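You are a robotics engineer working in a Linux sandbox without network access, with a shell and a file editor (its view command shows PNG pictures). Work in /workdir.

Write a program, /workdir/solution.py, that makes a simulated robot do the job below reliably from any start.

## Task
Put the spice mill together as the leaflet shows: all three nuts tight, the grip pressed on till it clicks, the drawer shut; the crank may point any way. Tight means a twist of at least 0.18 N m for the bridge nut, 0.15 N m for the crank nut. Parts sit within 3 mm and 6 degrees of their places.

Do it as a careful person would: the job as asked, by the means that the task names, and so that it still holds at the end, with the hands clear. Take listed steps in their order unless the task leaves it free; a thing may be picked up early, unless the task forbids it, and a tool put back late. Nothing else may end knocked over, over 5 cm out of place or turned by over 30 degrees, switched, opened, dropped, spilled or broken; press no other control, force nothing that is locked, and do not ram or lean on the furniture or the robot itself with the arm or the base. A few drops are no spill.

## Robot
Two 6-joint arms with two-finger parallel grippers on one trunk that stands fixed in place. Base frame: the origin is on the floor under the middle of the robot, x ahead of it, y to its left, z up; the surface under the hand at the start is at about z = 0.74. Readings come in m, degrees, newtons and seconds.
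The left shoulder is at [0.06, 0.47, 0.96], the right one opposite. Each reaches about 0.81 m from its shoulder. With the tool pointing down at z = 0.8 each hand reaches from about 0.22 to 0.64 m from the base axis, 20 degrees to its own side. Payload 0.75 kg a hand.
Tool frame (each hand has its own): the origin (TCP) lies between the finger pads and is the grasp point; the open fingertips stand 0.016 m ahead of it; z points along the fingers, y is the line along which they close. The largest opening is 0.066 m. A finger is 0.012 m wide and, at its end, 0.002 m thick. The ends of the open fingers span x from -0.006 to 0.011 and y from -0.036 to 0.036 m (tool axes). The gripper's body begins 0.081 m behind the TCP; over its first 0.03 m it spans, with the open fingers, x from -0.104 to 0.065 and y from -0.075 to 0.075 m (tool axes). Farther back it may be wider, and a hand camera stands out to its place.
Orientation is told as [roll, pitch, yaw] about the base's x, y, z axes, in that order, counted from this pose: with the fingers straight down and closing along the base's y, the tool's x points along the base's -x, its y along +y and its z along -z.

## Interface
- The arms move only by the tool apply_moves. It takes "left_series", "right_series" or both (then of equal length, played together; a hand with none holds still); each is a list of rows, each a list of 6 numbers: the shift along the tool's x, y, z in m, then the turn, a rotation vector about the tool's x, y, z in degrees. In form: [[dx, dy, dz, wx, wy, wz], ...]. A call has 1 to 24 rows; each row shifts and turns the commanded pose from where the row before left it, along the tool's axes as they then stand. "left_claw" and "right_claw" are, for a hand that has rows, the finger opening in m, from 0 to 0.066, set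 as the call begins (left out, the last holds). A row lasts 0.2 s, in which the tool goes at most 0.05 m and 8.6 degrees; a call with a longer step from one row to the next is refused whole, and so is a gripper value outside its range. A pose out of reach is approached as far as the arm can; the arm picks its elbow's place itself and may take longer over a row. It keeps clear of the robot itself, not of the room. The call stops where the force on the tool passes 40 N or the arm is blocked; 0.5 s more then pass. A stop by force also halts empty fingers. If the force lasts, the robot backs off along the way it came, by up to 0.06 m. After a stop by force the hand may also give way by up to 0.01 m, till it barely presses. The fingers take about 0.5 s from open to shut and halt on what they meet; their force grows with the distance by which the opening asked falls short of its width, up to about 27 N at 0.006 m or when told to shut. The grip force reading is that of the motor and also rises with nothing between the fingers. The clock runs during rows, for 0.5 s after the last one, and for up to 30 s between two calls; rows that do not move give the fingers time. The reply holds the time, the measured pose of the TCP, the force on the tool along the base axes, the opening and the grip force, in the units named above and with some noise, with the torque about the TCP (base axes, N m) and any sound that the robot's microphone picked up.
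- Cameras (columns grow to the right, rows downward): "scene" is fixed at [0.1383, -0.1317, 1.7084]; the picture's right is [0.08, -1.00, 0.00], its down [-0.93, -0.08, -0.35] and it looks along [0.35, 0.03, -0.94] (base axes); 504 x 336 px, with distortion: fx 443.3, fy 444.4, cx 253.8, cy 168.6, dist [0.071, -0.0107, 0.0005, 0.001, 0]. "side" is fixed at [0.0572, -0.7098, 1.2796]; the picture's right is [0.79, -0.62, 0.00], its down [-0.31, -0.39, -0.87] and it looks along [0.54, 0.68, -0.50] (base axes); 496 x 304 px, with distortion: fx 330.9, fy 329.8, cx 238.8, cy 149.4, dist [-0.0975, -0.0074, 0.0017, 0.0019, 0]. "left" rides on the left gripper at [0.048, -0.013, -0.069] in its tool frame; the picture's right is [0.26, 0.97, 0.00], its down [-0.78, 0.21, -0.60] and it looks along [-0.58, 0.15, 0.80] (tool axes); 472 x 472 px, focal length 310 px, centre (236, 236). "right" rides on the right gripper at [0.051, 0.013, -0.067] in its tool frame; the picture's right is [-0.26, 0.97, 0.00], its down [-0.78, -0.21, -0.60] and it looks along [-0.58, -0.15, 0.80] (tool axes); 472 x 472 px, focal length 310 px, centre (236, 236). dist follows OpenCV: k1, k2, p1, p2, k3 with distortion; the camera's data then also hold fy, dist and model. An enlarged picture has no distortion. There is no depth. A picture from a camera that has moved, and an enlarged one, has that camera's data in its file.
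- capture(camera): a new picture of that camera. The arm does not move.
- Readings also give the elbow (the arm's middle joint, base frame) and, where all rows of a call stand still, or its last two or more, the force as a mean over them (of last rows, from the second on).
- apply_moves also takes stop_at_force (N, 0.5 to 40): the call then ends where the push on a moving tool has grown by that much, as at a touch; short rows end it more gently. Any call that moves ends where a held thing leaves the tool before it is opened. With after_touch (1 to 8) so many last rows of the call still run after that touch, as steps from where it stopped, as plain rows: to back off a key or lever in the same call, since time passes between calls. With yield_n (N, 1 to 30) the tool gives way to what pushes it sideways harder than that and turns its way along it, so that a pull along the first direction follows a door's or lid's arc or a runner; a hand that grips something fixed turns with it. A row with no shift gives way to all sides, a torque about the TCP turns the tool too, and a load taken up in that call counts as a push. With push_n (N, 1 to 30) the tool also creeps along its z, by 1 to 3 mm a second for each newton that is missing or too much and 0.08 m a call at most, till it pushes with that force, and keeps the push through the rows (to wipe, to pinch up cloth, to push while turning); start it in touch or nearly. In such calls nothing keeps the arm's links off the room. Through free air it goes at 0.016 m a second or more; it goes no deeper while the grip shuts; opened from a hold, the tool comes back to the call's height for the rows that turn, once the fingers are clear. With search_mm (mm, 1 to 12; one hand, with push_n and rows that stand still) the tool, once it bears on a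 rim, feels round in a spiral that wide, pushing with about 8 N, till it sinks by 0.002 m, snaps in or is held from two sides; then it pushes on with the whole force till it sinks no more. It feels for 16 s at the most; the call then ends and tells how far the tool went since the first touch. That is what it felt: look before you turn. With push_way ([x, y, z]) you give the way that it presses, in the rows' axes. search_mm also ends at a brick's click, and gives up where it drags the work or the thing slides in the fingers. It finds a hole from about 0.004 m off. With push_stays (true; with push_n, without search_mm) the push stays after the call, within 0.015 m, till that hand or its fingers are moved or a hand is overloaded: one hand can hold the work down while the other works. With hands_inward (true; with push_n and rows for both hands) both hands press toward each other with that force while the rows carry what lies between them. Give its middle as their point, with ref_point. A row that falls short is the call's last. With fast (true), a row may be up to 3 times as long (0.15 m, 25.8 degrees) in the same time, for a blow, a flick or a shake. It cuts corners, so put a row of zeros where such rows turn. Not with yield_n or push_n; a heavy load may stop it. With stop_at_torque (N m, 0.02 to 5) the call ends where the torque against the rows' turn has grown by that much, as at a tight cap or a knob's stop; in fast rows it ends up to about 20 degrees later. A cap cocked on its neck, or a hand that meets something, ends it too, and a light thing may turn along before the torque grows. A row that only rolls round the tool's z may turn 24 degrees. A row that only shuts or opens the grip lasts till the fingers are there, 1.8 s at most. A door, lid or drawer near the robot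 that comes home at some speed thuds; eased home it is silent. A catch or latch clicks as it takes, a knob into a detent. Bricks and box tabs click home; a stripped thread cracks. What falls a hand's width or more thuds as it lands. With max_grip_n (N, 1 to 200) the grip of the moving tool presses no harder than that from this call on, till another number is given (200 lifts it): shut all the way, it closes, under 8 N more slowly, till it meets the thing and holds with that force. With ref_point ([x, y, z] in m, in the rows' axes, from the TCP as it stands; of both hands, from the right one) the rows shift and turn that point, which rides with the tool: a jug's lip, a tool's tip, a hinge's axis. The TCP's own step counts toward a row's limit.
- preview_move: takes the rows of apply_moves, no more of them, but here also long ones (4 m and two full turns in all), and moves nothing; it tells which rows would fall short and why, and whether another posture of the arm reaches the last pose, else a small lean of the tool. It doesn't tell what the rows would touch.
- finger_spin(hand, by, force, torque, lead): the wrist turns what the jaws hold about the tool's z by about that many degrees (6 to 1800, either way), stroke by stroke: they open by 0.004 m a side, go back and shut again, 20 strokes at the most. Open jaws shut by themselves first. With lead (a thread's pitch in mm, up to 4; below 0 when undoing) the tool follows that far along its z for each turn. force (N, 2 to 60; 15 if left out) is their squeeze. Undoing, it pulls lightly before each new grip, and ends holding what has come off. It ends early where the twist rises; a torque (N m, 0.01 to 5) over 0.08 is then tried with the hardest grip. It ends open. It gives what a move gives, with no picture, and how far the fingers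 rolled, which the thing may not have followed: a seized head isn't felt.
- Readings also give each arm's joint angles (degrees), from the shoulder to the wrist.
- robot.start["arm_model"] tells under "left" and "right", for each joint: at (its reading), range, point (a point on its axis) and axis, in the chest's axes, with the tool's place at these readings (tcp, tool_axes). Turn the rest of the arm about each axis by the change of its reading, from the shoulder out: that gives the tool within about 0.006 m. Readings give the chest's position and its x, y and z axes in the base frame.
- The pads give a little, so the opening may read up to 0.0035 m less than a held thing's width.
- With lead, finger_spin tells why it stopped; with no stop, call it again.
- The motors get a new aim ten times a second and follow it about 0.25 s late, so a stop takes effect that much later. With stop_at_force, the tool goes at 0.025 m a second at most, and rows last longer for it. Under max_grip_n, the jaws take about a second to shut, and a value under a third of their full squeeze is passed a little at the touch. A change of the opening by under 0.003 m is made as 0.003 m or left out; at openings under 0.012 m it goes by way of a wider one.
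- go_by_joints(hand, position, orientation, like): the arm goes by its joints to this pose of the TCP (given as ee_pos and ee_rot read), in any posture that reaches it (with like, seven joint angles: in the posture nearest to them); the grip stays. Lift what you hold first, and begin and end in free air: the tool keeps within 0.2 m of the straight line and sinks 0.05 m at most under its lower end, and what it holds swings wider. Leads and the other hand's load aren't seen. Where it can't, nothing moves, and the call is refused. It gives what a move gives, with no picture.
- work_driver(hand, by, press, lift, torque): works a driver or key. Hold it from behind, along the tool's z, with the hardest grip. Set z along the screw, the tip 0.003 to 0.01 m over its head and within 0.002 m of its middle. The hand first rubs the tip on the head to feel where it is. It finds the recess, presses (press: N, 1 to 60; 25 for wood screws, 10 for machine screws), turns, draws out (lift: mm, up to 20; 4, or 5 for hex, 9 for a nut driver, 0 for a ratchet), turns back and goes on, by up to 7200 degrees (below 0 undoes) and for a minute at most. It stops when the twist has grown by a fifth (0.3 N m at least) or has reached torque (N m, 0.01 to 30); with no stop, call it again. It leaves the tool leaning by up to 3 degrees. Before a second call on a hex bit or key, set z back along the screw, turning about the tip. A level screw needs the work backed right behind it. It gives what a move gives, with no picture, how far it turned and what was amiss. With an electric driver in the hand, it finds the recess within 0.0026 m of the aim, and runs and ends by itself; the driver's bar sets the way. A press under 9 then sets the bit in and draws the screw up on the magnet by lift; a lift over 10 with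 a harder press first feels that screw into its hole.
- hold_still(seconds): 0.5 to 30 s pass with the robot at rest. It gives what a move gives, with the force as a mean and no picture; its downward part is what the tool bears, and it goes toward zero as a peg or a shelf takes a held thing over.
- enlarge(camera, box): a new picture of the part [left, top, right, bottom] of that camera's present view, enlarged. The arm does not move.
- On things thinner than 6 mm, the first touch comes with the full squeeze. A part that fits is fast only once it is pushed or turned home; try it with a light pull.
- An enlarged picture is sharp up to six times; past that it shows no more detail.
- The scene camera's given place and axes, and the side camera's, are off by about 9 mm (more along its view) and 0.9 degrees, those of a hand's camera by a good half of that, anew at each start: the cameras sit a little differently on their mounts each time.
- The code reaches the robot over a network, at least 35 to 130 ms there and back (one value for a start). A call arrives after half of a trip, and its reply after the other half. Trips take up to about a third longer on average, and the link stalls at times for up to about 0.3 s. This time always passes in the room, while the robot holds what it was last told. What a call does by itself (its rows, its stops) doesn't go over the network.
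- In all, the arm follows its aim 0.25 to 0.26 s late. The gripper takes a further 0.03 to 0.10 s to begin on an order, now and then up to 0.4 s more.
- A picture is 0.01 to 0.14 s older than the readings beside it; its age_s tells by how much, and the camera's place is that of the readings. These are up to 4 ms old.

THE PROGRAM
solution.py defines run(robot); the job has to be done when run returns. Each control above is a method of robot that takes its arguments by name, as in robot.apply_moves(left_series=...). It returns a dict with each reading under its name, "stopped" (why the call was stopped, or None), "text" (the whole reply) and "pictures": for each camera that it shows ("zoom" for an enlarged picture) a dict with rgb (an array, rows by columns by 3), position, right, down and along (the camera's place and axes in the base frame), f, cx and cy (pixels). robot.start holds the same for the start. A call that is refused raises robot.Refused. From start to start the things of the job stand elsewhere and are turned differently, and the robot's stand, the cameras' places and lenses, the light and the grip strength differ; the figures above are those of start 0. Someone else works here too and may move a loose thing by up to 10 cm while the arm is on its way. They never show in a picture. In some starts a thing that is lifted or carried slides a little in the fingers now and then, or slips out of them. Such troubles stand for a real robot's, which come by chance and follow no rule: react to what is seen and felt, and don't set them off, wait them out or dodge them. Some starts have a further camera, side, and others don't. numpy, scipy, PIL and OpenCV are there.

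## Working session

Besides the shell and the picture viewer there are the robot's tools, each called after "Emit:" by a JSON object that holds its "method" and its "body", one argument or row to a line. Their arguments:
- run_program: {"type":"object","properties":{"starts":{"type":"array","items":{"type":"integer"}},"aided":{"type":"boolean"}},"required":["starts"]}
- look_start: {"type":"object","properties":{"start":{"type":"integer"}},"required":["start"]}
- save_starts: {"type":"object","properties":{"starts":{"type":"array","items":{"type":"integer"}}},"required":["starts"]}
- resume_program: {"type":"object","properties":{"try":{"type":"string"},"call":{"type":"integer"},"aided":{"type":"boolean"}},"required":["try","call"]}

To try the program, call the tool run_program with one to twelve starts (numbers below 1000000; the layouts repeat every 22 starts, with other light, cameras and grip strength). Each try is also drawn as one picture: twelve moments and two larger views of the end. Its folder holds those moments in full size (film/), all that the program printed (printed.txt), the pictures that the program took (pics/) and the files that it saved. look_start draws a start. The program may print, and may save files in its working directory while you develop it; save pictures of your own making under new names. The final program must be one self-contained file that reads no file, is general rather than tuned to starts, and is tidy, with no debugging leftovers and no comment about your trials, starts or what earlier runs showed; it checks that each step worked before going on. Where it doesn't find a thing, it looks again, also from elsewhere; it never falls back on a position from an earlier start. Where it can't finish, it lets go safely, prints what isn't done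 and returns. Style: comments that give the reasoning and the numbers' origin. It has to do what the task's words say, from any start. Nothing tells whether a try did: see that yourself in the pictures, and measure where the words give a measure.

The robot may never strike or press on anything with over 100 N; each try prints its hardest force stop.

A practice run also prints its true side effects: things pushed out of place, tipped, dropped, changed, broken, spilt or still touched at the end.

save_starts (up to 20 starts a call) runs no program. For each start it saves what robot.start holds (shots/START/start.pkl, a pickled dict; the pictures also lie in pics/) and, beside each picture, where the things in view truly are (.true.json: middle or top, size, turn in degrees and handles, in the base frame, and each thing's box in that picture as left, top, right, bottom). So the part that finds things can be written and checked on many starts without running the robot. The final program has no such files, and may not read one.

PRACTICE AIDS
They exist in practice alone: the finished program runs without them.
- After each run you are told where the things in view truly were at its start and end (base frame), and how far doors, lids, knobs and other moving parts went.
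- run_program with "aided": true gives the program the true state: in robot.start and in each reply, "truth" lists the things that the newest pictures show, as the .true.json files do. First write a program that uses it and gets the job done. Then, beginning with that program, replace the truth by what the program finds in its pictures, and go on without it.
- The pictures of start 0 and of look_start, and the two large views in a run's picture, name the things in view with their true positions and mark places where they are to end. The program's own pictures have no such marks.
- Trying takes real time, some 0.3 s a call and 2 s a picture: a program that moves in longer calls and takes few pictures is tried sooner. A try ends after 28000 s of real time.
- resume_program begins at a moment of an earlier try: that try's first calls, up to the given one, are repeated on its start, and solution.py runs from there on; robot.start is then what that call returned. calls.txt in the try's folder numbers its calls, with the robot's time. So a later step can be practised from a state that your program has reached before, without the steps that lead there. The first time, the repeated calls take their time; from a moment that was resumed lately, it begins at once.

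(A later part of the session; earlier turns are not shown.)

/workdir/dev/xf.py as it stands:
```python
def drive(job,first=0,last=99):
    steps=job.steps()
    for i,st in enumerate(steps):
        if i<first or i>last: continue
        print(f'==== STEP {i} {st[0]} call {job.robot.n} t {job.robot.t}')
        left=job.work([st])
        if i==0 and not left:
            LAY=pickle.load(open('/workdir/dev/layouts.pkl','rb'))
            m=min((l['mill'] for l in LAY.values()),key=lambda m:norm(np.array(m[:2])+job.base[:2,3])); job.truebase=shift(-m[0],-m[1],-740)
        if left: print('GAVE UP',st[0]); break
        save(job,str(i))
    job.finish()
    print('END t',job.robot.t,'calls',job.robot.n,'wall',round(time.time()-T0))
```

```bash
cd /workdir; wc -l src/*.py; cat build.py; ls dev runs | head -150
```

```text
    93 src/00_head.py
   136 src/10_shapes.py
   160 src/20_vision.py
   195 src/30_arm.py
   176 src/40_plan.py
   158 src/50_survey.py
   259 src/60_job.py
   258 src/70_handle.py
   218 src/75_clear.py
   269 src/80_steps.py
   285 src/90_job.py
  2207 total
#!/usr/bin/env python
import sys,glob
src='\n\n'.join(open(f).read() for f in sorted(glob.glob('/workdir/src/*.py')))
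open('/workdir/dev/sol.py','w').write(src)
if len(sys.argv)>1:
    src+='\n\n'+open('/workdir/dev/hooks.py').read()+'\n\n'+open('/workdir/dev/xf.py').read()
    if sys.argv[1]!='dev': src+='\n\n'+open(sys.argv[1]).read()
open('/workdir/solution.py','w').write(src)
dev:
__pycache__
ba0.py
ba1.py
ba2.py
cache0.py
cams.pkl
col0.py
col1.py
cu0.py
det0.py
ed.py
eng.py
fing0.py
fing1.py
hooks.py
hy0.py
hy1.py
kdata.pkl
kfit0.py
kfit1.py
kin.py
layouts.pkl
leaf.pkl
lf0.py
lf1.py
lf2.py
lf3.py
lib0.py
millpos.py
od.py
off.py
parts0.py
pl0.py
pl1.py
pl2.py
pl3.py
pl4.py
pl5.py
pl6.py
plate.py
plate2.py
plotlay.py
plotlay2.py
refit.py
rel.py
rf_cap.py
rf_crank.py
rf_drawer.py
rf_grip.py
rf_nut.py
rf_spindle.py
sol.py
x1.py
x10.py
x11.py
x12.py
x2.py
x3.py
x4.py
x5.py
x6.py
x7.py
x8.py
x9.py
xa.py
xf.py

runs:
002_start17
003_start10
004_start0
005_start0
006_start0
007_start4
008_start1
008_start4
008_start6
009_start4
010_start4
011_start7
012_start0
012_start1
012_start10
012_start2
012_start3
012_start4
012_start5
012_start6
012_start8
012_start9
013_start11
013_start12
013_start13
013_start14
013_start15
013_start16
013_start17
013_start18
013_start19
014_start9
015_start9
016_start9
017_start9
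018_start9
019_start9
020_start9
021_start9
022_start9
023_start9
024_start9
025_start9
026_start9
027_start9
028_start9
029_start9
030_start9
031_start9
032_start9
033_start9
034_start9
035_start9
036_start2
036_start5
036_start7
036_start9
037_start14
037_start16
037_start4
037_start7
038_start4
039_start4
```

```bash
cd /workdir; cat src/00_head.py src/30_arm.py src/40_plan.py
```

```text
"""Puts the spice mill together with two ViperX arms.

Lengths are in mm and angles in degrees.  Poses are 4 x 4 matrices in the mill's frame: the origin lies on the
table under the spindle, x points to the mill's back and z up.
"""
from functools import partial
from itertools import count, islice

import cv2
import numpy as np
from scipy.optimize import least_squares
from scipy.spatial.transform import Rotation


class Trouble(Exception):
    """A step did not work; the text says which.  A part whose place is no longer known comes with it."""

    def __init__(self, text, lost=None):
        super().__init__(text)
        self.lost = lost


# ---------------------------------------------------------------------------------------------------------------
# Poses
# ---------------------------------------------------------------------------------------------------------------

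def pose(R=None, p=(0, 0, 0)):
    M = np.eye(4)
    M[:3, 3] = p
    if R is not None:
        M[:3, :3] = R
    return M


def shift(x=0.0, y=0.0, z=0.0):
    return pose(None, (x, y, z))


def turn(axis, angle):
    """The turn about the x (0), y (1) or z (2) axis."""
    c, s = np.cos(np.radians(angle)), np.sin(np.radians(angle))
    i, j = (axis + 1) % 3, (axis + 2) % 3
    M = np.eye(4)
    M[i, i], M[i, j], M[j, i], M[j, j] = c, -s, s, c
    return M


def inv(M):
    return pose(M[:3, :3].T, -M[:3, :3].T @ M[:3, 3])


def apply(M, points):
    return np.asarray(points) @ M[:3, :3].T + M[:3, 3]


def from_vector(v):
    """Six numbers, a shift and a rotation vector, as a pose."""
    return pose(Rotation.from_rotvec(np.radians(v[3:6])).as_matrix(), v[:3])


def to_vector(M):
    return np.r_[M[:3, 3], np.degrees(Rotation.from_matrix(M[:3, :3]).as_rotvec())]


def gap(A, B):
    """The shift and the turn that lead from pose A to pose B, along the outer axes."""
    return to_vector(pose(B[:3, :3] @ A[:3, :3].T, B[:3, 3] - A[:3, 3]))


def moved(A, v):
    """Pose A shifted, and turned about its own origin, along the outer axes."""
    return pose(from_vector(v)[:3, :3] @ A[:3, :3], A[:3, 3] + v[:3])


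def heading(v):
    return np.degrees(np.arctan2(v[1], v[0]))


def wrap(angle, period=360):
    return (angle + period / 2) % period - period / 2


def slant(M):
    """The angle between a pose's z axis and the vertical."""
    return np.degrees(np.arccos(np.clip(M[2, 2], -1, 1)))


def lean(point, azimuth, tilt):
    """The tool at a point, its fingers tilted from straight down toward an azimuth and closing level."""
    return shift(*point) @ turn(2, azimuth) @ turn(1, 180 - tilt)


norm = np.linalg.norm
# ---------------------------------------------------------------------------------------------------------------
# The arms.  The links' lengths and the joints' ranges are those of robot.start["arm_model"].
# ---------------------------------------------------------------------------------------------------------------

SHOULDERS = {'left': np.array([60, 470, 960.0]), 'right': np.array([60, -470, 960.0])}
UPPER_ARM, ELBOW_KINK, FOREARM, HAND = np.hypot(60, 300), np.degrees(np.arctan2(60, 300)), 300, 200
# The ranges less a margin for sag and corrections; elbow and wrist also keep away from straight.
LOWEST, HIGHEST = np.array([-120, -95, 28, -150, 14, -168]), np.array([120, 67, 165, 150, 122, 168])
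OPEN = 66


def forward(q, side):
    """The pose that the robot reads at joint angles q, in its base frame."""
    return (shift(*SHOULDERS[side]) @ turn(2, q[0]) @ turn(1, q[1]) @ shift(60, 0, 300) @ turn(1, q[2])
            @ shift(z=FOREARM) @ turn(2, q[3]) @ turn(1, q[4]) @ turn(2, q[5]) @ shift(z=HAND))


def inverse(M, side):
    """The joint angles for such a pose, elbow up; the elbow is straight where the pose is out of reach."""
    wrist = M[:3, 3] - HAND * M[:3, 2] - SHOULDERS[side]
    bend = np.arccos(np.clip((wrist @ wrist - UPPER_ARM ** 2 - FOREARM ** 2) / (2 * UPPER_ARM * FOREARM), -1, 1))
    q1, q3 = heading(wrist), np.degrees(bend) + ELBOW_KINK
    q2 = (heading((wrist[2], norm(wrist[:2]))) - ELBOW_KINK
          - heading((UPPER_ARM + FOREARM * np.cos(bend), FOREARM * np.sin(bend))))
    W = (turn(2, q1) @ turn(1, q2 + q3)).T @ pose(M[:3, :3])
    return np.array([q1, q2, q3, heading(W[:2, 2]), slant(W), heading((-W[2, 0], W[2, 1]))])


class Arm:
    """One arm with its gripper and camera.

    The true tool pose is base @ forward(read angles + offsets) @ tool; calibration finds all three.  Moves are
    always counted from the pose that is read, so whatever the last move fell short by is made up in the next.
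    """

    def __init__(self, robot, side):
        self.robot, self.side = robot, side
        self.base, self.offsets, self.tool = np.eye(4), np.zeros(6), np.eye(4)
        self.held, self.hold, self.heard = None, None, ''       # held is a part and its pose in the tool's frame
        self.take(robot.start)
        self.mount = inv(self.reading) @ camera_pose(robot.start['pictures'][side])
        self.eye = self.mount
        self.lens = robot.start['pictures'][side]

    def take(self, reply):
        R = Rotation.from_euler('xyz', reply[self.side + '_ee_rot'], degrees=True).as_matrix() @ np.diag([-1, 1, -1])
        self.reading = pose(R, np.array(reply[self.side + '_ee_pos']) * 1e3)
        self.width = reply[self.side + '_gripper_width'] * 1e3
        self.force = np.array(reply[self.side + '_ft_force'], float)
        self.torque = np.array(reply[self.side + '_wrist_torque'], float)
        self.reply = reply
        self.heard += reply.get('heard') or ''

    def pose_at(self, q):
        return self.base @ forward(q + self.offsets, self.side) @ self.tool

    def joints_for(self, P):
        return inverse(inv(self.base) @ P @ inv(self.tool), self.side) - self.offsets

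    @property
    def joints(self):
        return inverse(self.reading, self.side)

    @property
    def pose(self):
        return self.pose_at(self.joints)

    @property
    def shoulder(self):
        return apply(self.base, SHOULDERS[self.side])

    def margin(self, P):
        """How many degrees the joints have to spare at a pose."""
        q = self.joints_for(P)
        return min((q - LOWEST).min(), (HIGHEST - q).min())

    def strain(self, P):
        """Grows as the elbow straightens: a step outward then also moves the hand up or down, by up to seven times."""
        return max(1 / np.sin(np.radians(max(self.joints_for(P)[2] - ELBOW_KINK, 5)) / 2) / 3 - 0.7, 0)

    def play(self, readings, claw=None, **options):
        """Moves through poses as the robot would read them.  Tells whether the move ran to its end."""
        for first in range(0, len(readings), 24):
            last, rows = self.reading, []
            for M in readings[first:first + 24]:
                row = to_vector(inv(last) @ M)
                # What the arm lags by comes on top of the first row, which must stay within a row's limits.
                row /= max(1, max(norm(row[:3]) / 48, norm(row[3:]) / 8.4) / (3 if options.get('fast') else 1))
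                rows.append([float(v) for v in (*row[:3] / 1e3, *row[3:])])
                last = last @ from_vector(row)
            order = {self.side + '_series': rows, **options}
            if claw is not None:
                order[self.side + '_claw'] = float(np.clip(claw, 0, OPEN)) / 1e3
            self.take(self.robot.apply_moves(**order))
            if self.held and self.width < 0.4 * self.hold.grasp.width:
                (thing, held), self.held = self.held, None
                thing.pose = self.pose @ held
                raise Trouble(f'the {thing.kind} slipped out of the fingers', thing)
            if self.reply['stopped']:
                return False
        return True

    def follow(self, poses, claw=None, **options):
        return self.play([forward(self.joints_for(P), self.side) for P in poses], claw, **options)

    def line(self, P, step=12.0, claw=None, **options):
        """Goes straight to a pose in rows of about step."""
        start = self.pose
        way = gap(start, P)
        n = int(max(norm(way[:3]) / step, norm(way[3:]) / min(step, 6))) + 1
        return self.follow([moved(start, way * (i + 1) / n) for i in range(n)], claw, **options)

    def swing(self, q, claw=None):
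        """Goes to joint angles, turning all joints evenly; it starts and ends softly."""
        start = self.joints
        probe = [forward(start + (q - start) * t, self.side) for t in np.linspace(0, 1, 9)]
        ways = np.array([gap(a, b) for a, b in zip(probe, probe[1:])])
        n = int(8 * max(norm(ways[:, :3], axis=1).max() / 40, norm(ways[:, 3:], axis=1).max() / 7)) + 3
        speed = np.r_[0.3, np.ones(n - 2), 0.3]
        return self.play([forward(start + (q - start) * t, self.side) for t in np.cumsum(speed) / speed.sum()], claw)

    @property
    def overstretched(self):
        """Whether the elbow has gone through straight; it can't fold from there."""
        return self.reply[self.side + '_joint angles'][3] < ELBOW_KINK + 1

    def jump(self, q):
        """Goes to joint angles by the robot's own way, which also brings an overstretched elbow back."""
        M, mirror = forward(q, self.side), -1 if self.side == 'left' else 1
        angles = Rotation.from_matrix(M[:3, :3] @ np.diag([-1, 1, -1])).as_euler('xyz', degrees=True)
        like = np.insert(q * (mirror, 1, 1, mirror, 1, mirror), 2, 0)
        self.take(self.robot.go_by_joints(hand=self.side, position=list(M[:3, 3] / 1e3), orientation=list(angles),
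                                          like=list(like)))

    def jaws(self, width, **options):
        self.play([self.reading] * 2, width, **options)

    def settle(self, P, within=0.6, above=1.5, below=1.5, tries=8):
        """Creeps to a pose through the joints' friction.  It nears the height from above, where the lag is least."""
        for _ in range(tries):
            way = gap(self.pose, P)
            if -above < way[2] < below:
                if norm(way[:2]) < within and norm(way[3:]) < 0.7:
                    break
                way[2] = 0
            way[2] *= 0.7 if way[2] < 0 else 1.3
            self.line(moved(self.pose, way), 2)

    @property
    def bearing(self):
        """Whether the hand presses down on something: in free air the joints' friction reads as 3 N at most."""
        return self.force[2] > 5

    def ease(self):
        """Takes the downward push off, so that the hand doesn't drop when it lets go.  It gives 1 mm for up to 1.3 N."""
        for _ in range(5):
            if self.force[2] < 3:
                break
            self.line(shift(z=self.force[2] - 1) @ self.pose, 6)

    def fingers(self, tool, shapes=FINGER_MASKS):
        return [(shape, tool @ shift(y=side * self.width / 2)) for shape, side in zip(shapes, (1, -1))]

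    def look(self, at=None, size=None):
        """A view from the hand's camera; with a point, enlarged to about size (mm) around it."""
        if at is None:
            picture = self.robot.capture(camera=self.side)['pictures'][self.side]
        else:
            whole = View(self.lens, self.pose @ self.eye)
            half = np.clip(0.5 * size * whole.f / norm(at - whole.camera[:3, 3]), 45, whole.size.min() / 2)
            u = np.clip(whole.pixels(at), half, whole.size - half)
            box = [int(v) for v in (*(u - half), *(u + half))]
            picture = self.robot.enlarge(camera=self.side, box=box)['pictures']['zoom']
        self.reading = camera_pose(picture) @ inv(self.mount)
        if self.held:
            self.held[0].pose = self.pose @ self.held[1]
        view = View(picture, self.pose @ self.eye, self.fingers(self.pose))
        view.joints = self.joints
        return view

    def find_eye(self):
        """Finds how the camera really sits on the hand, from the fingers' outlines at three openings."""
        sights = []
        for width in (26, 45, OPEN):
            self.jaws(width)
            view = self.look()
            view.camera, view.blockers = self.mount, []
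            sights += [(view, shape, offset) for shape, offset in self.fingers(np.eye(4), FINGERS)]
        # The mount is off by up to 10 mm, mostly along the view, and by about half a degree.
        fits = [fit(sights, shift(*self.mount[:3, 2] * depth), np.eye(4), (3, 3, 6, 0.4, 0.4, 0.4), self.mount,
                    reaches=(30, 20, 14, 10, 6, 4, 3, 2, 2)) for depth in (-9, -3, 3, 9)]
        best = max(fits, key=lambda f: f.score)
        self.eye = inv(best.pose) @ self.mount
        print('eye', best.score, self.eye[:3, 3])
        return best.score
# ---------------------------------------------------------------------------------------------------------------
# Room: what the hand must keep clear of, and the grasps
# ---------------------------------------------------------------------------------------------------------------

def post(r, z0, z1, x=0, y=0):
    return x - r, x + r, y - r, y + r, z0, z1, r


# Boxes (x0, x1, y0, y1, z0, z1, radius of the upright edges) that enclose each thing.
SOLIDS = {
    'mill': [(-84, 56, -66, 66, 0, PORCH, 6), (-42, 42, -46, 46, 0, TOP, 0), (-48, 48, -60, 60, 58, TOP, 6),
             *(post(r, TOP, z, y=y) for y in (-STUD_Y, STUD_Y) for r, z in ((3, STUD_TIP), (6, TOP + 4)))],
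    'block': [(-35, 35, -35, 35, 0, 18, 6)],
    'drawer': [(-36, 34, -29, 29, 0, 32, 0), (-55, -36, -9, 9, 8, 26, 3)],
    'spindle': [post(13, 0, 10), post(5, -11, 106)],
    'ring': [post(21, 0, 26)],
    'hopper': [post(34, 17, 34), post(29, 0, 17)],
    'bridge': [(-60, 60, -12, 12, 0, 14, 11)],
    'nut': [post(13, 0, 16)],
    'crank': [post(11, 0, 11.5), (0, 79, -7, 7, 0, 9.5, 6), post(3.5, 0, 25, x=PIN)],
    'cap': [post(13, 0, 18)],
    'grip': [post(13.5, 9, 33), post(10, 0, 9)],
    'leaflet': [(-3, 100, -213, 213, 0, 312, 0)],
    'lane': [(-143, -84, -34, 34, 0, 40, 5)],
    'assembly': [post(34, TOP, 108), (-13, 13, -61, 61, 108, 138, 11), post(13, 108, 174)],
    'hand': [(-14, 11, -23, 23, -2, 16, 3), (-24, 17, -39, 39, -35, -2, 10), (-32, 32, -42, 42, -81, -35, 10),
             (-24, 24, -76, 76, -107, -80, 0), (24, 66, -24, 24, -92, -66, 0), (-36, 36, -34, 34, -240, -107, 10),
             (-110, -34, -34, 34, -152, -103, 0)],      # one that stays at the mill, in its tool's frame
    'stand': [(-300, 203, -700, 700, 780, 836, 0)],       # the plate that carries the arms, in the base frame
}


def grid(x0, x1, y0, y1, z0, z1, step):
    """Points on the faces of a box."""
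    axes = [np.linspace(a, b, int((b - a) / step) + 2) for a, b in ((x0, x1), (y0, y1), (z0, z1))]
    points = np.stack(np.meshgrid(*axes), -1).reshape(-1, 3)
    return points[((points == (x0, y0, z0)) | (points == (x1, y1, z1))).any(1)]


def finger_points():
    """Points on the finger at +y when shut; its sections are (z, x0, x1, y0, y1)."""
    sections = np.array([(-81, -25, 25, 5, 26), (-55, -32, 32, 5, 27), (-35, -23, 16, 4, 25), (16, -5, 6, 0, 2)])
    rows = [[np.interp(z, sections[:, 0], column) for column in sections.T[1:]] + [z, z]
            for z in np.linspace(-81, 16, 17)]
    return np.unique(np.vstack([grid(*row, 7) for row in rows]), axis=0)


FINGER_POINTS = finger_points()
# The fingers' rail, the hand's camera, the wrist, and the large camera mount.
HAND_POINTS = np.vstack([grid(-24, 24, -76, 76, -107, -80, 10), grid(25, 66, -24, 24, -92, -66, 10),
                         grid(-34, 34, -28, 28, -215, -107, 14), grid(-110, -34, -34, 34, -152, -103, 14)])


LOOSE = ('drawer', 'block', 'hopper', 'bridge', 'crank', 'ring', 'nut', 'nut', 'cap', 'grip', 'spindle')


class Thing:
    def __init__(self, kind, M):
        self.kind, self.pose, self.shape, self.loose = kind, M, SHAPES.get(kind), kind in LOOSE
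        self.sure = True        # of the side on which it lies

    @property
    def middle(self):
        return apply(self.pose, self.shape.middle)

    def slide_to(self, M):
        """Takes place and heading from a fit, whose height and tilt only hold the camera's errors."""
        middle = shift(*self.shape.middle)
        self.pose = moved(self.pose @ middle, gap(self.pose @ middle, M @ middle) * (1, 1, 0, 0, 0, 1)) @ inv(middle)


class Room:
    """The table and some things on it."""

    def __init__(self, things):
        self.boxes = []
        for thing in things:
            for *bounds, r in SOLIDS[thing.kind]:
                low, high = np.array(bounds[::2], float), np.array(bounds[1::2], float)
                self.boxes.append((inv(thing.pose @ shift(*(low + high) / 2)), (high - low) / 2 - (r, r, 0), r))

    def __add__(self, other):
        both = Room([])
        both.boxes = self.boxes + other.boxes
        return both

    def distance(self, points, limit=30.0):
        """The least distance from some points to the things, up to a limit."""
        middle = (points.min(0) + points.max(0)) / 2
        radius = norm(points - middle, axis=1).max()
        for frame, half, r in self.boxes:
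            if norm(np.maximum(abs(apply(frame, middle)) - half, 0)) - r - radius < limit:
                d = abs(apply(frame, points)) - half
                flat = np.hypot(*np.maximum(d[:, :2], 0).T) + np.minimum(d[:, :2].max(1), 0) - r
                both = np.hypot(np.maximum(flat, 0), np.maximum(d[:, 2], 0)) + np.minimum(np.maximum(flat, d[:, 2]), 0)
                limit = min(limit, both.min())
        return limit

    def clearance(self, P, opening):
        """How near the hand comes to anything.  Only the fingertips are let near the table."""
        finger = FINGER_POINTS + (0, opening / 2, 0)
        fingers, hand = apply(P, np.vstack([finger, finger * (1, -1, 1)])), apply(P, HAND_POINTS)
        return min(self.distance(fingers), self.distance(hand) - 2, hand[:, 2].min() - 2, 8 * fingers[:, 2].min())


class Grasp:
    """The tool's pose on a part, the part's width there, the opening to come with, and how little it is liked."""

    def __init__(self, M, width, opening, cost):
        self.pose, self.width, self.opening, self.cost = M, width, opening, cost


PAD = 9         # how far ahead of the TCP the fingers bear on a part: they taper, and meet it near their tips
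TILTS = (10, 20, 30, 38, 45, 52)


def pinch(point, azimuth, tilt, width, cost=0.0, spare=16, back=0.0):
    M = lean(point, azimuth, tilt) @ shift(z=-PAD - back)
    return Grasp(M, width, min(width + spare, OPEN), cost + abs(tilt - 25) / 30)


def grasps_for(kind):
    """The grasps by which a part can be fitted."""
    if kind == 'drawer':
        return [pinch((-18, 0, 18), azimuth, tilt, 58) for azimuth in (0, 180) for tilt in TILTS]
    if kind == 'spindle':
        # Should it have fallen over, it is taken near its cone, where it lies highest, and with the very fingertips.
        return ([pinch((0, 0, z), 0, tilt, 10, (z - 50) / 30, 24) for z in (50, 66, 80) for tilt in TILTS]
                + [pinch((0, 0, z), 0, tilt, 10, 1.5, 24, 2.5) for z in (38, 50) for tilt in (45, 52, 60, 68)])
    if kind == 'ring':
        return [pinch((0, 0, 21), 0, tilt, 42, spare=14) for tilt in TILTS]
    if kind == 'hopper':
        # Wider than the jaws open, it is taken by its wall, which flares by 14 degrees near the rim.
        return [Grasp(shift(0, side * 31.6, 29) @ turn(0, -side * 14) @ lean((0, 0, 0), 0, tilt) @ shift(z=-PAD - 1),
                      3, 22, tilt / 30) for side in (1, -1) for tilt in (0, *TILTS)]
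    if kind == 'bridge':
        return [pinch((x, 0, 12), 0, tilt, 24, (x / 25) ** 2) for x in (0, -14, -28, -40) for tilt in TILTS]
    if kind in ('nut', 'cap'):
        return [pinch((0, 0, 11), 0, tilt, 26) for tilt in TILTS]
    if kind == 'crank':
        return [pinch((x, 0, 10.5), azimuth, tilt, 14) for x, azimuth in ((20, 0), (26, 180)) for tilt in TILTS]
    # The grip lies on its side, so the fingers come at it from any angle to its axis.
    return [pinch((0, 0, 22.5), 0, tilt, 27, abs(abs(tilt) - 55) / 60 - abs(tilt - 25) / 30 + 0.5 * (tilt < 0))
            for tilt in (-100, -85, -70, -55, -45, -35, -26, 40, 50, 60, 70, 80, 90, 100, 110, 120, 127)]


# Lines along which the jaws can close on a part that is only to be moved: a point, its axes (y is the line),
# the width, how little it is liked, and how far the fingers may tilt from the part's z axis.
ACROSS, ALONG, UPRIGHT = np.eye(4), turn(2, 90), turn(0, 90)
PINCHES = {
    'drawer': [((-18, 0, 16), ACROSS, 58, 0.3, 180), ((12, 0, 16), ACROSS, 58, 0.5, 180),
               ((-49, 0, 17), ACROSS, 17, 1.5, 180), ((-10, 0, 16), UPRIGHT, 31, 1, 180),
               *(((0, y, 24), ACROSS, 4, 1, 45) for y in (-27, 27)), ((32, 0, 24), ALONG, 4, 1.2, 30)],
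    'spindle': [((0, 0, z), ACROSS, 10, 0.3, 150) for z in (32, 55, 78)],
    'ring': [((0, 0, 13), ACROSS, 42, 0.3, 180)],
    'hopper': [((0, 0, 8), ACROSS, 52, 0.5, -70)],          # by its foot, and then only from beside or below
    'bridge': [((x, 0, 7), axes, width, 0.3 + abs(x) / 45, 180)
               for x in (0, -25, -48, 25) for axes, width in ((ACROSS, 24), (UPRIGHT, 14))],
    'nut': [((0, 0, 10.5), ACROSS, 26, 0.3, 180)],
    'cap': [((0, 0, 10.5), ACROSS, 26, 0.3, 180)],
    'crank': [*(((x, 0, 5), ACROSS, 14, 0.3 + abs(x - 30) / 40, 180) for x in (22, 40, 56)),
              ((35, 0, 5), UPRIGHT, 10, 0.5, 180), *(((0, 0, 6), turn(2, a), 22, 1.2, 70) for a in (0, 25, -25))],
    'grip': [((0, 0, 22), ACROSS, 27, 0.3, 180), ((0, 0, 10), ACROSS, 20, 1.5, 180), ((0, 0, 17), UPRIGHT, 33, 1.5, 0)],
}


def rough_grasps(kind):
    """The grasps by which a part can be moved, however it lies.  Some are shallow, to stay off the table."""
    grasps = grasps_for(kind)
    for point, axes, width, cost, limit in PINCHES[kind]:
        for tilt in range(-180, 180, 12):
            for azimuth, back in ((0, 0), (180, 0), (0, 4.5), (180, 4.5)):
                if abs(tilt) <= limit or 0 < -limit <= abs(tilt):
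                    M = shift(*point) @ axes @ lean((0, 0, 0), azimuth, tilt) @ shift(z=-PAD - back)
                    grasps.append(Grasp(M, width, min(width + 12, OPEN), cost + back / 9))
    return grasps
```

```bash
cd /workdir; cat src/80_steps.py
```

```text
# ---------------------------------------------------------------------------------------------------------------
# Work at the mill: fitting a part into its place and turning nuts
# ---------------------------------------------------------------------------------------------------------------

class Way:
    """How a part goes down onto its seat, by its heights above that.

    It comes in at rise, can catch at the entries, and is lowered to depth; it may stay slack higher than that.
    Where it catches, it is moved about by up to feel.
    """

    def __init__(self, rise, entries, depth, slack=3.0, feel=4.0):
        self.rise, self.entries, self.depth, self.slack, self.feel = rise, entries, depth, slack, feel


WAYS = {
    'spindle': Way(33, (11,), 1.5, feel=0),     # its pivot meets the recess's floor; moved about, it would only swing
    'ring': Way(112, (16,), 9),                 # the fingertips near the top plate; it slides down the rest
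    'hopper': Way(96, (10,), 1.5),              # it goes over the ring
    'bridge': Way(61, (55.5, 36, 22), 1.5),     # the spindle's tip, its shoulder, the studs
    'nut': Way(16, (8,), 2, 8, 2.5),            # a nut comes to rest on its thread, just under the entry
    'crank': Way(27, (19.5,), 1.5),
    'cap': Way(16, (7.5,), 1.5, 8, 2.5),
    'grip': Way(24, (15.5,), 0, 5, 0),          # feeling about would only drag the crank along
}
THREADED = 'nut', 'cap'
PITCH, THREAD = 1.0, 6.1        # of all three nuts, and how far they go from taking the thread to their seats
FIRST_TURN = 32


class Fitter(Porter):
    def see_against_mill(self, arm, thing, sigma, **options):
        """Where the mill is by this arm's reckoning here and now, and a fit of a part on it in the same picture."""
        view = arm.look()
        mill = self.see_mill(arm, view=view)
        mill = np.eye(4) if mill is None else mill
        if thing is self.mill:
            return mill, None
        others = [(t.shape, t.pose if arm.held and t is arm.held[0] else mill @ t.pose)
                  for t in self.things if t.shape and t is not thing]
        guesses = [mill @ thing.pose @ turn(2, a) for a in ((-20, 0, 20) if thing.kind == 'cap' else (0,))]
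        return mill, locate(view, thing.shape, mill @ thing.pose, sigma, others=others, guesses=guesses, **options)

    def see_fitted(self, arm, thing, sigma):
        """A fit of a part on the mill, free of the arm's errors."""
        mill, found = self.see_against_mill(arm, thing, sigma)
        found.pose = inv(mill) @ found.pose
        return found

    def align(self, arm, support):
        """Notes how far the mill, or a part on it, is seen off its place by this arm's reckoning here and now."""
        sigma = (0.4, 0.4, 0.4, 0.6, 0.6, 0.1) if support.kind == 'spindle' else (1.5, 1.5, 0.7, 0.3, 0.3, 2.5)
        self.seen, found = self.see_against_mill(arm, support, sigma, reach=4 if support.kind == 'spindle' else 10)
        if found and found.score > 0.3:
            self.seen = found.pose @ inv(support.pose)

    def insert(self, hold, support):
        """Lowers the held part onto its seat.  Where it is held up, it is lifted and aimed anew."""
        arm, thing = hold.arm, hold.arm.held[0]
        way, self.seen = WAYS[thing.kind], np.eye(4)

        def tool(height):
            return self.seen @ shift(z=height) @ hold.pose @ inv(arm.held[1])

        def pass_entry(entry, goal):
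            self.lower(arm, tool(entry + 9), step=10)
            for attempt in range(4 if way.feel else 10):
                self.align(arm, support)
                self.see_held(arm)
                # The pictures' error comes back at each look, so later attempts aim a little beside.
                self.seen = shift(*apply(turn(2, 137 * attempt), (0.75 * max(attempt - 1, 0) ** 0.5, 0, 0))) @ self.seen
                self.lower(arm, tool(entry + 4), step=3, feel=0)
                arm.settle(tool(entry + 2.5), 0.5, 3, 2, 6)
                left = self.lower(arm, tool(goal), entry - goal - 2, 3, way.feel, self.seen if thing.kind == 'bridge' else None)
                print('  LEFT', thing.kind, entry, round(left, 1), gap(tool(goal), arm.pose))
                if left < way.slack and (thing.kind not in THREADED or self.take_thread(arm)):
                    return True
                self.lift(arm, (tool(entry + 10) - arm.pose)[2, 3])
                arm.line(shift(z=max((arm.pose - tool(0))[2, 3], entry + 6)) @ tool(0), 5)

        self.travel(arm, self.raised(arm, tool(way.rise), 22))
        try:
            arm.line(tool(way.rise + 10), 6)
            if all(pass_entry(e, way.depth if e == way.entries[-1] else e - 5) for e in way.entries):
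                return
            self.lift(arm, (tool(way.rise + 10) - arm.pose)[2, 3])
        except Trouble as trouble:
            # What slips out here may well have dropped into its place.
            arm.jaws(hold.grasp.opening)
            self.withdraw(arm)
            seat = shift(z=THREAD * (thing.kind in THREADED)) @ hold.pose
            raise Trouble(str(trouble), None if self.see_seated(arm, thing, seat) > 0.5 else thing) from None
        raise Trouble(f'the {thing.kind} did not go into its place')

    def take_thread(self, arm):
        """Gives the held nut its first turn, and tells whether it has taken the thread.  A pull would lift the spindle."""
        start, (nut, held) = arm.pose, arm.held
        axis = shift(*(start @ held)[:3, 3])
        arm.follow([axis @ turn(2, -a) @ inv(axis) @ start for a in np.linspace(0, FIRST_TURN, 9)[1:]])
        drift = (arm.pose @ held - axis)[:3, 3]
        print('    first turn', drift, arm.force)
        return self.caught(arm) if nut.kind == 'nut' else norm(drift[:2]) < 2.5 and drift[2] > -3.5

    def caught(self, arm):
        """Whether the held part is fast, so that a light pull doesn't lift it."""
        start, pulled = arm.pose, 0
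        while arm.force[2] > -6 and pulled < 60:
            arm.line(shift(z=10) @ arm.pose, 5)
            pulled += 10
            print('    pull', gap(start, arm.pose), arm.force)
            if (arm.pose - start)[2, 3] > 4.5:
                return False
        arm.line(shift(z=-pulled) @ arm.pose, 8)
        return True

    def see_seated(self, arm, thing, seat):
        """Looks whether a part is on its seat; one that is clearly seen off it stays loose.  Gives the fit's score."""
        thing.pose = seat
        found = self.see_fitted(arm, thing, (1, 1, 3, 2, 2, {'crank': 5, 'bridge': 3, 'cap': 20}.get(thing.kind, 0.1)))
        off = gap(seat, found.pose)
        print('  SEATED', thing.kind, round(found.score, 2), found.count, off)
        thing.loose = found.score > 0.5 and (norm(off[:3]) > 3.5 or norm(off[3:5]) > 7)
        if thing.loose:
            thing.pose = found.pose
        return found.score

    def release(self, hold, seat):
        """Lets go of a part on the mill, and checks that it sits."""
        arm, thing = hold.arm, hold.arm.held[0]
        self.let_go(arm, min(hold.grasp.opening, hold.grasp.width + 10))
        self.see_seated(arm, thing, seat)
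        if thing.loose:
            raise Trouble(f'the {thing.kind} sits askew')

    def stroke(self, hold, torque, fast, press):
        """Shuts the fingers on a nut and turns it down.  Gives the angle, and whether the twist rose to torque."""
        arm, axis = hold.arm, self.seen @ hold.pose
        start = arm.pose
        angles = np.linspace(0, hold.stroke, int(hold.stroke / (15 if fast else 7.5)) + 2)[1:]
        # Three rows stand still while the fingers shut.
        arm.follow([start] * 3 + [axis @ turn(2, -a) @ shift(z=-press) @ inv(axis) @ start for a in angles], 0,
                   fast=fast, stop_at_torque=torque)
        print('    stroke', gap(start, arm.pose)[5].round(), arm.force, arm.torque, round(arm.width, 1))
        if arm.width < hold.grasp.width - 8:
            return 0.0, False
        return -gap(start, arm.pose)[5], 'torque' in (arm.reply['stopped'] or '')

    def swing_back(self, hold, height):
        """Opens the fingers and takes them back to where a stroke begins, on a nut at a height above its seat."""
        arm, axis = hold.arm, self.seen @ hold.pose
        arm.ease()

        def tool(angle, lift):
            return axis @ turn(2, angle) @ shift(z=height + lift) @ hold.grasp.pose @ SHALLOW

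        angle = wrap(heading((inv(axis) @ arm.pose)[:2, 1])) - 90
        # The shoulder's friction can let the hand sag by 15 mm on the way, so it goes back that much higher.
        path = [tool(a, 14) for a in np.linspace(angle, 0, int(-angle / 15) + 2)]
        arm.follow([arm.pose] * 3 + path + [tool(0, lift) for lift in (8, 3, 0)], hold.grasp.opening, fast=True)
        arm.settle(tool(0, 0), 2.5, 3, 3)

    def screw(self, hold, nut, torque=None, press=0):
        """Turns a nut down stroke by stroke, till the twist reaches torque; without one, to just above its seat."""
        arm, seat = hold.arm, pose(None, hold.pose[:3, 3])
        height, stops, low = (nut.pose - seat)[2, 3], 0, 0
        for n in range(int(2.5 * THREAD / PITCH * 360 / hold.stroke) + 10):
            # Weak fingers slip before the twist is reached; then it comes down, but not under the task's figure.
            asked = max((torque or 0) - max(low - 1200, 0) / 4000, 0.16)
            angle, stopped = self.stroke(hold, asked, low == 0, press)
            height -= PITCH * angle / 360
            self.swing_back(hold, max(height, 0))
            nut.pose = shift(z=max(height, 0)) @ seat
            if n % 4 == 0 or stopped or angle == 0:
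                found = self.see_fitted(arm, nut, (0.7, 0.7, 2, 0.5, 0.5, 20 if nut.kind == 'cap' else 0.1))
                print('  HEIGHT', nut.kind, n, round(height, 2), round(found.score, 2), gap(seat, found.pose)[:3], stopped, round(angle), low)
                # Counting turns is the finer measure; the picture tells when the nut hasn't followed the fingers.
                if found.score > 0.5 and abs((found.pose - seat)[2, 3] - 1 - height) > 3:
                    height = (found.pose - seat)[2, 3] - 1
                elif found.score <= 0.5 and angle == 0:
                    raise Trouble(f'the {nut.kind} fell off its thread', nut)
            low += angle * (height < 1)
            stops = (stops + 1) * stopped
            if height < 3 and (stops >= 2 if torque else stopped or height < 0.8):
                nut.pose = seat
                return self.withdraw(arm)
            if stops > 3:
                break
        raise Trouble(f'the {nut.kind} did not go down')

    def start_nut(self, hold, support):
        """Sets the held nut on its thread, where it stays from then on."""
        nut = hold.arm.held[0]
        self.insert(hold, support)
        nut.pose, nut.loose, hold.arm.held = shift(z=THREAD - PITCH * FIRST_TURN / 360) @ hold.pose, False, None
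        self.swing_back(hold, THREAD)
        return nut

    def reach_nut(self, nut, seat, arms):
        """Brings open fingers to a nut that is on its thread; gives the hold for turning it."""
        room = self.room(nut)
        hold = min((hold_for_turning(seat, arm, grasp, room) for arm in arms for grasp in grasps_for(nut.kind)),
                   key=lambda h: h.cost + h.grasp.cost)
        if hold.cost == np.inf:
            raise Trouble(f'no hand can turn the {nut.kind}')
        if len(arms) > 1:
            self.park(self.other(hold.arm))
        P = shift(z=(nut.pose - seat)[2, 3]) @ hold.pose @ hold.grasp.pose @ SHALLOW
        self.travel(hold.arm, shift(z=24) @ P, hold.grasp.opening)
        self.align(hold.arm, self.mill)
        self.lower(hold.arm, self.seen @ P, step=6)
        hold.arm.settle(self.seen @ P, 2, 2, 2)
        return hold

    def teamwork(self, M):
        """With the crank at a pose: a hold that steadies it and leaves the other hand most room to turn the cap.

        The open fingers stand astride the crank's end, which keeps it from turning but leaves it free to rise.
        """
        fixed = [t for t in self.things if t.kind not in ('crank', 'cap')]
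        best = Hold(np.inf, None, None, M)
        for holder in self.arms:
            for tilt in (76, 68, 60, 52, 45):
                grasp = pinch((62, 0, 3), 180, tilt, 14, spare=12)
                P = M @ grasp.pose
                hold = easiest(holder, grasp, Room(fixed), grasp.opening, [(M, [P, shift(z=35) @ P])])
                if hold.cost + 0.4 < best.cost:
                    room = Room([*fixed, Thing('crank', M), Thing('hand', P)])
                    hold.cost += min(hold_for_turning(CAP_SEAT, self.other(holder), g, room).cost + g.cost
                                     for g in grasps_for('cap'))
                    best = min(best, hold, key=lambda h: h.cost)
        return best

    def see_crank(self, arm, crank):
        """Finds which way the crank points."""
        found = self.see_fitted(arm, crank, (2, 2, 2, 1, 3, 5))
        print('  CRANK', round(found.score, 2), to_vector(found.pose))
        crank.pose = CRANK_SEAT @ turn(2, heading(found.pose[:2, 0]))

    def steady(self, crank, hold):
        """Puts a hand astride the crank and brings it to the hold's heading.  The hand stays, in the other's way."""
        arm = hold.arm
        self.park(self.other(arm))
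        self.travel(arm, shift(z=45) @ crank.pose @ hold.grasp.pose, 40)
        arm.line(shift(z=32) @ crank.pose @ hold.grasp.pose, 6)
        crank.pose = crank.pose @ SAGGING
        self.see_crank(arm, crank)
        self.lower(arm, crank.pose @ hold.grasp.pose, step=8)
        arm.jaws(hold.grasp.opening)
        arm.settle(hold.pose @ hold.grasp.pose, 2, 3, 3)
        crank.pose = hold.pose
        self.things.append(Thing('hand', arm.pose))

    def push(self, arm, P, step=5.0):
        """Moves the hand toward the mill's back, to a pose or till something holds it.  Gives the way left."""
        lag = 0.0
        while True:
            start = arm.pose
            way = gap(start, P)
            left = way[0]
            print('    push', gap(P, arm.pose), round(lag, 1), arm.force)
            if left < 1 or lag > 14:
                arm.line(shift(-lag) @ start, 6)
                return left
            way *= 1 if lag < 7 else 0
            way[0] = min(step, left + 0.5)
            # Raising the hand would first wind up the shoulder's friction, and then lift it too far.
            way[2] = 0 if arm.bearing else min(way[2], 0)
            arm.line(moved(start, way), step / 2.5)
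            lag = max(lag + way[0] - (arm.pose - start)[0, 3], 0)
```

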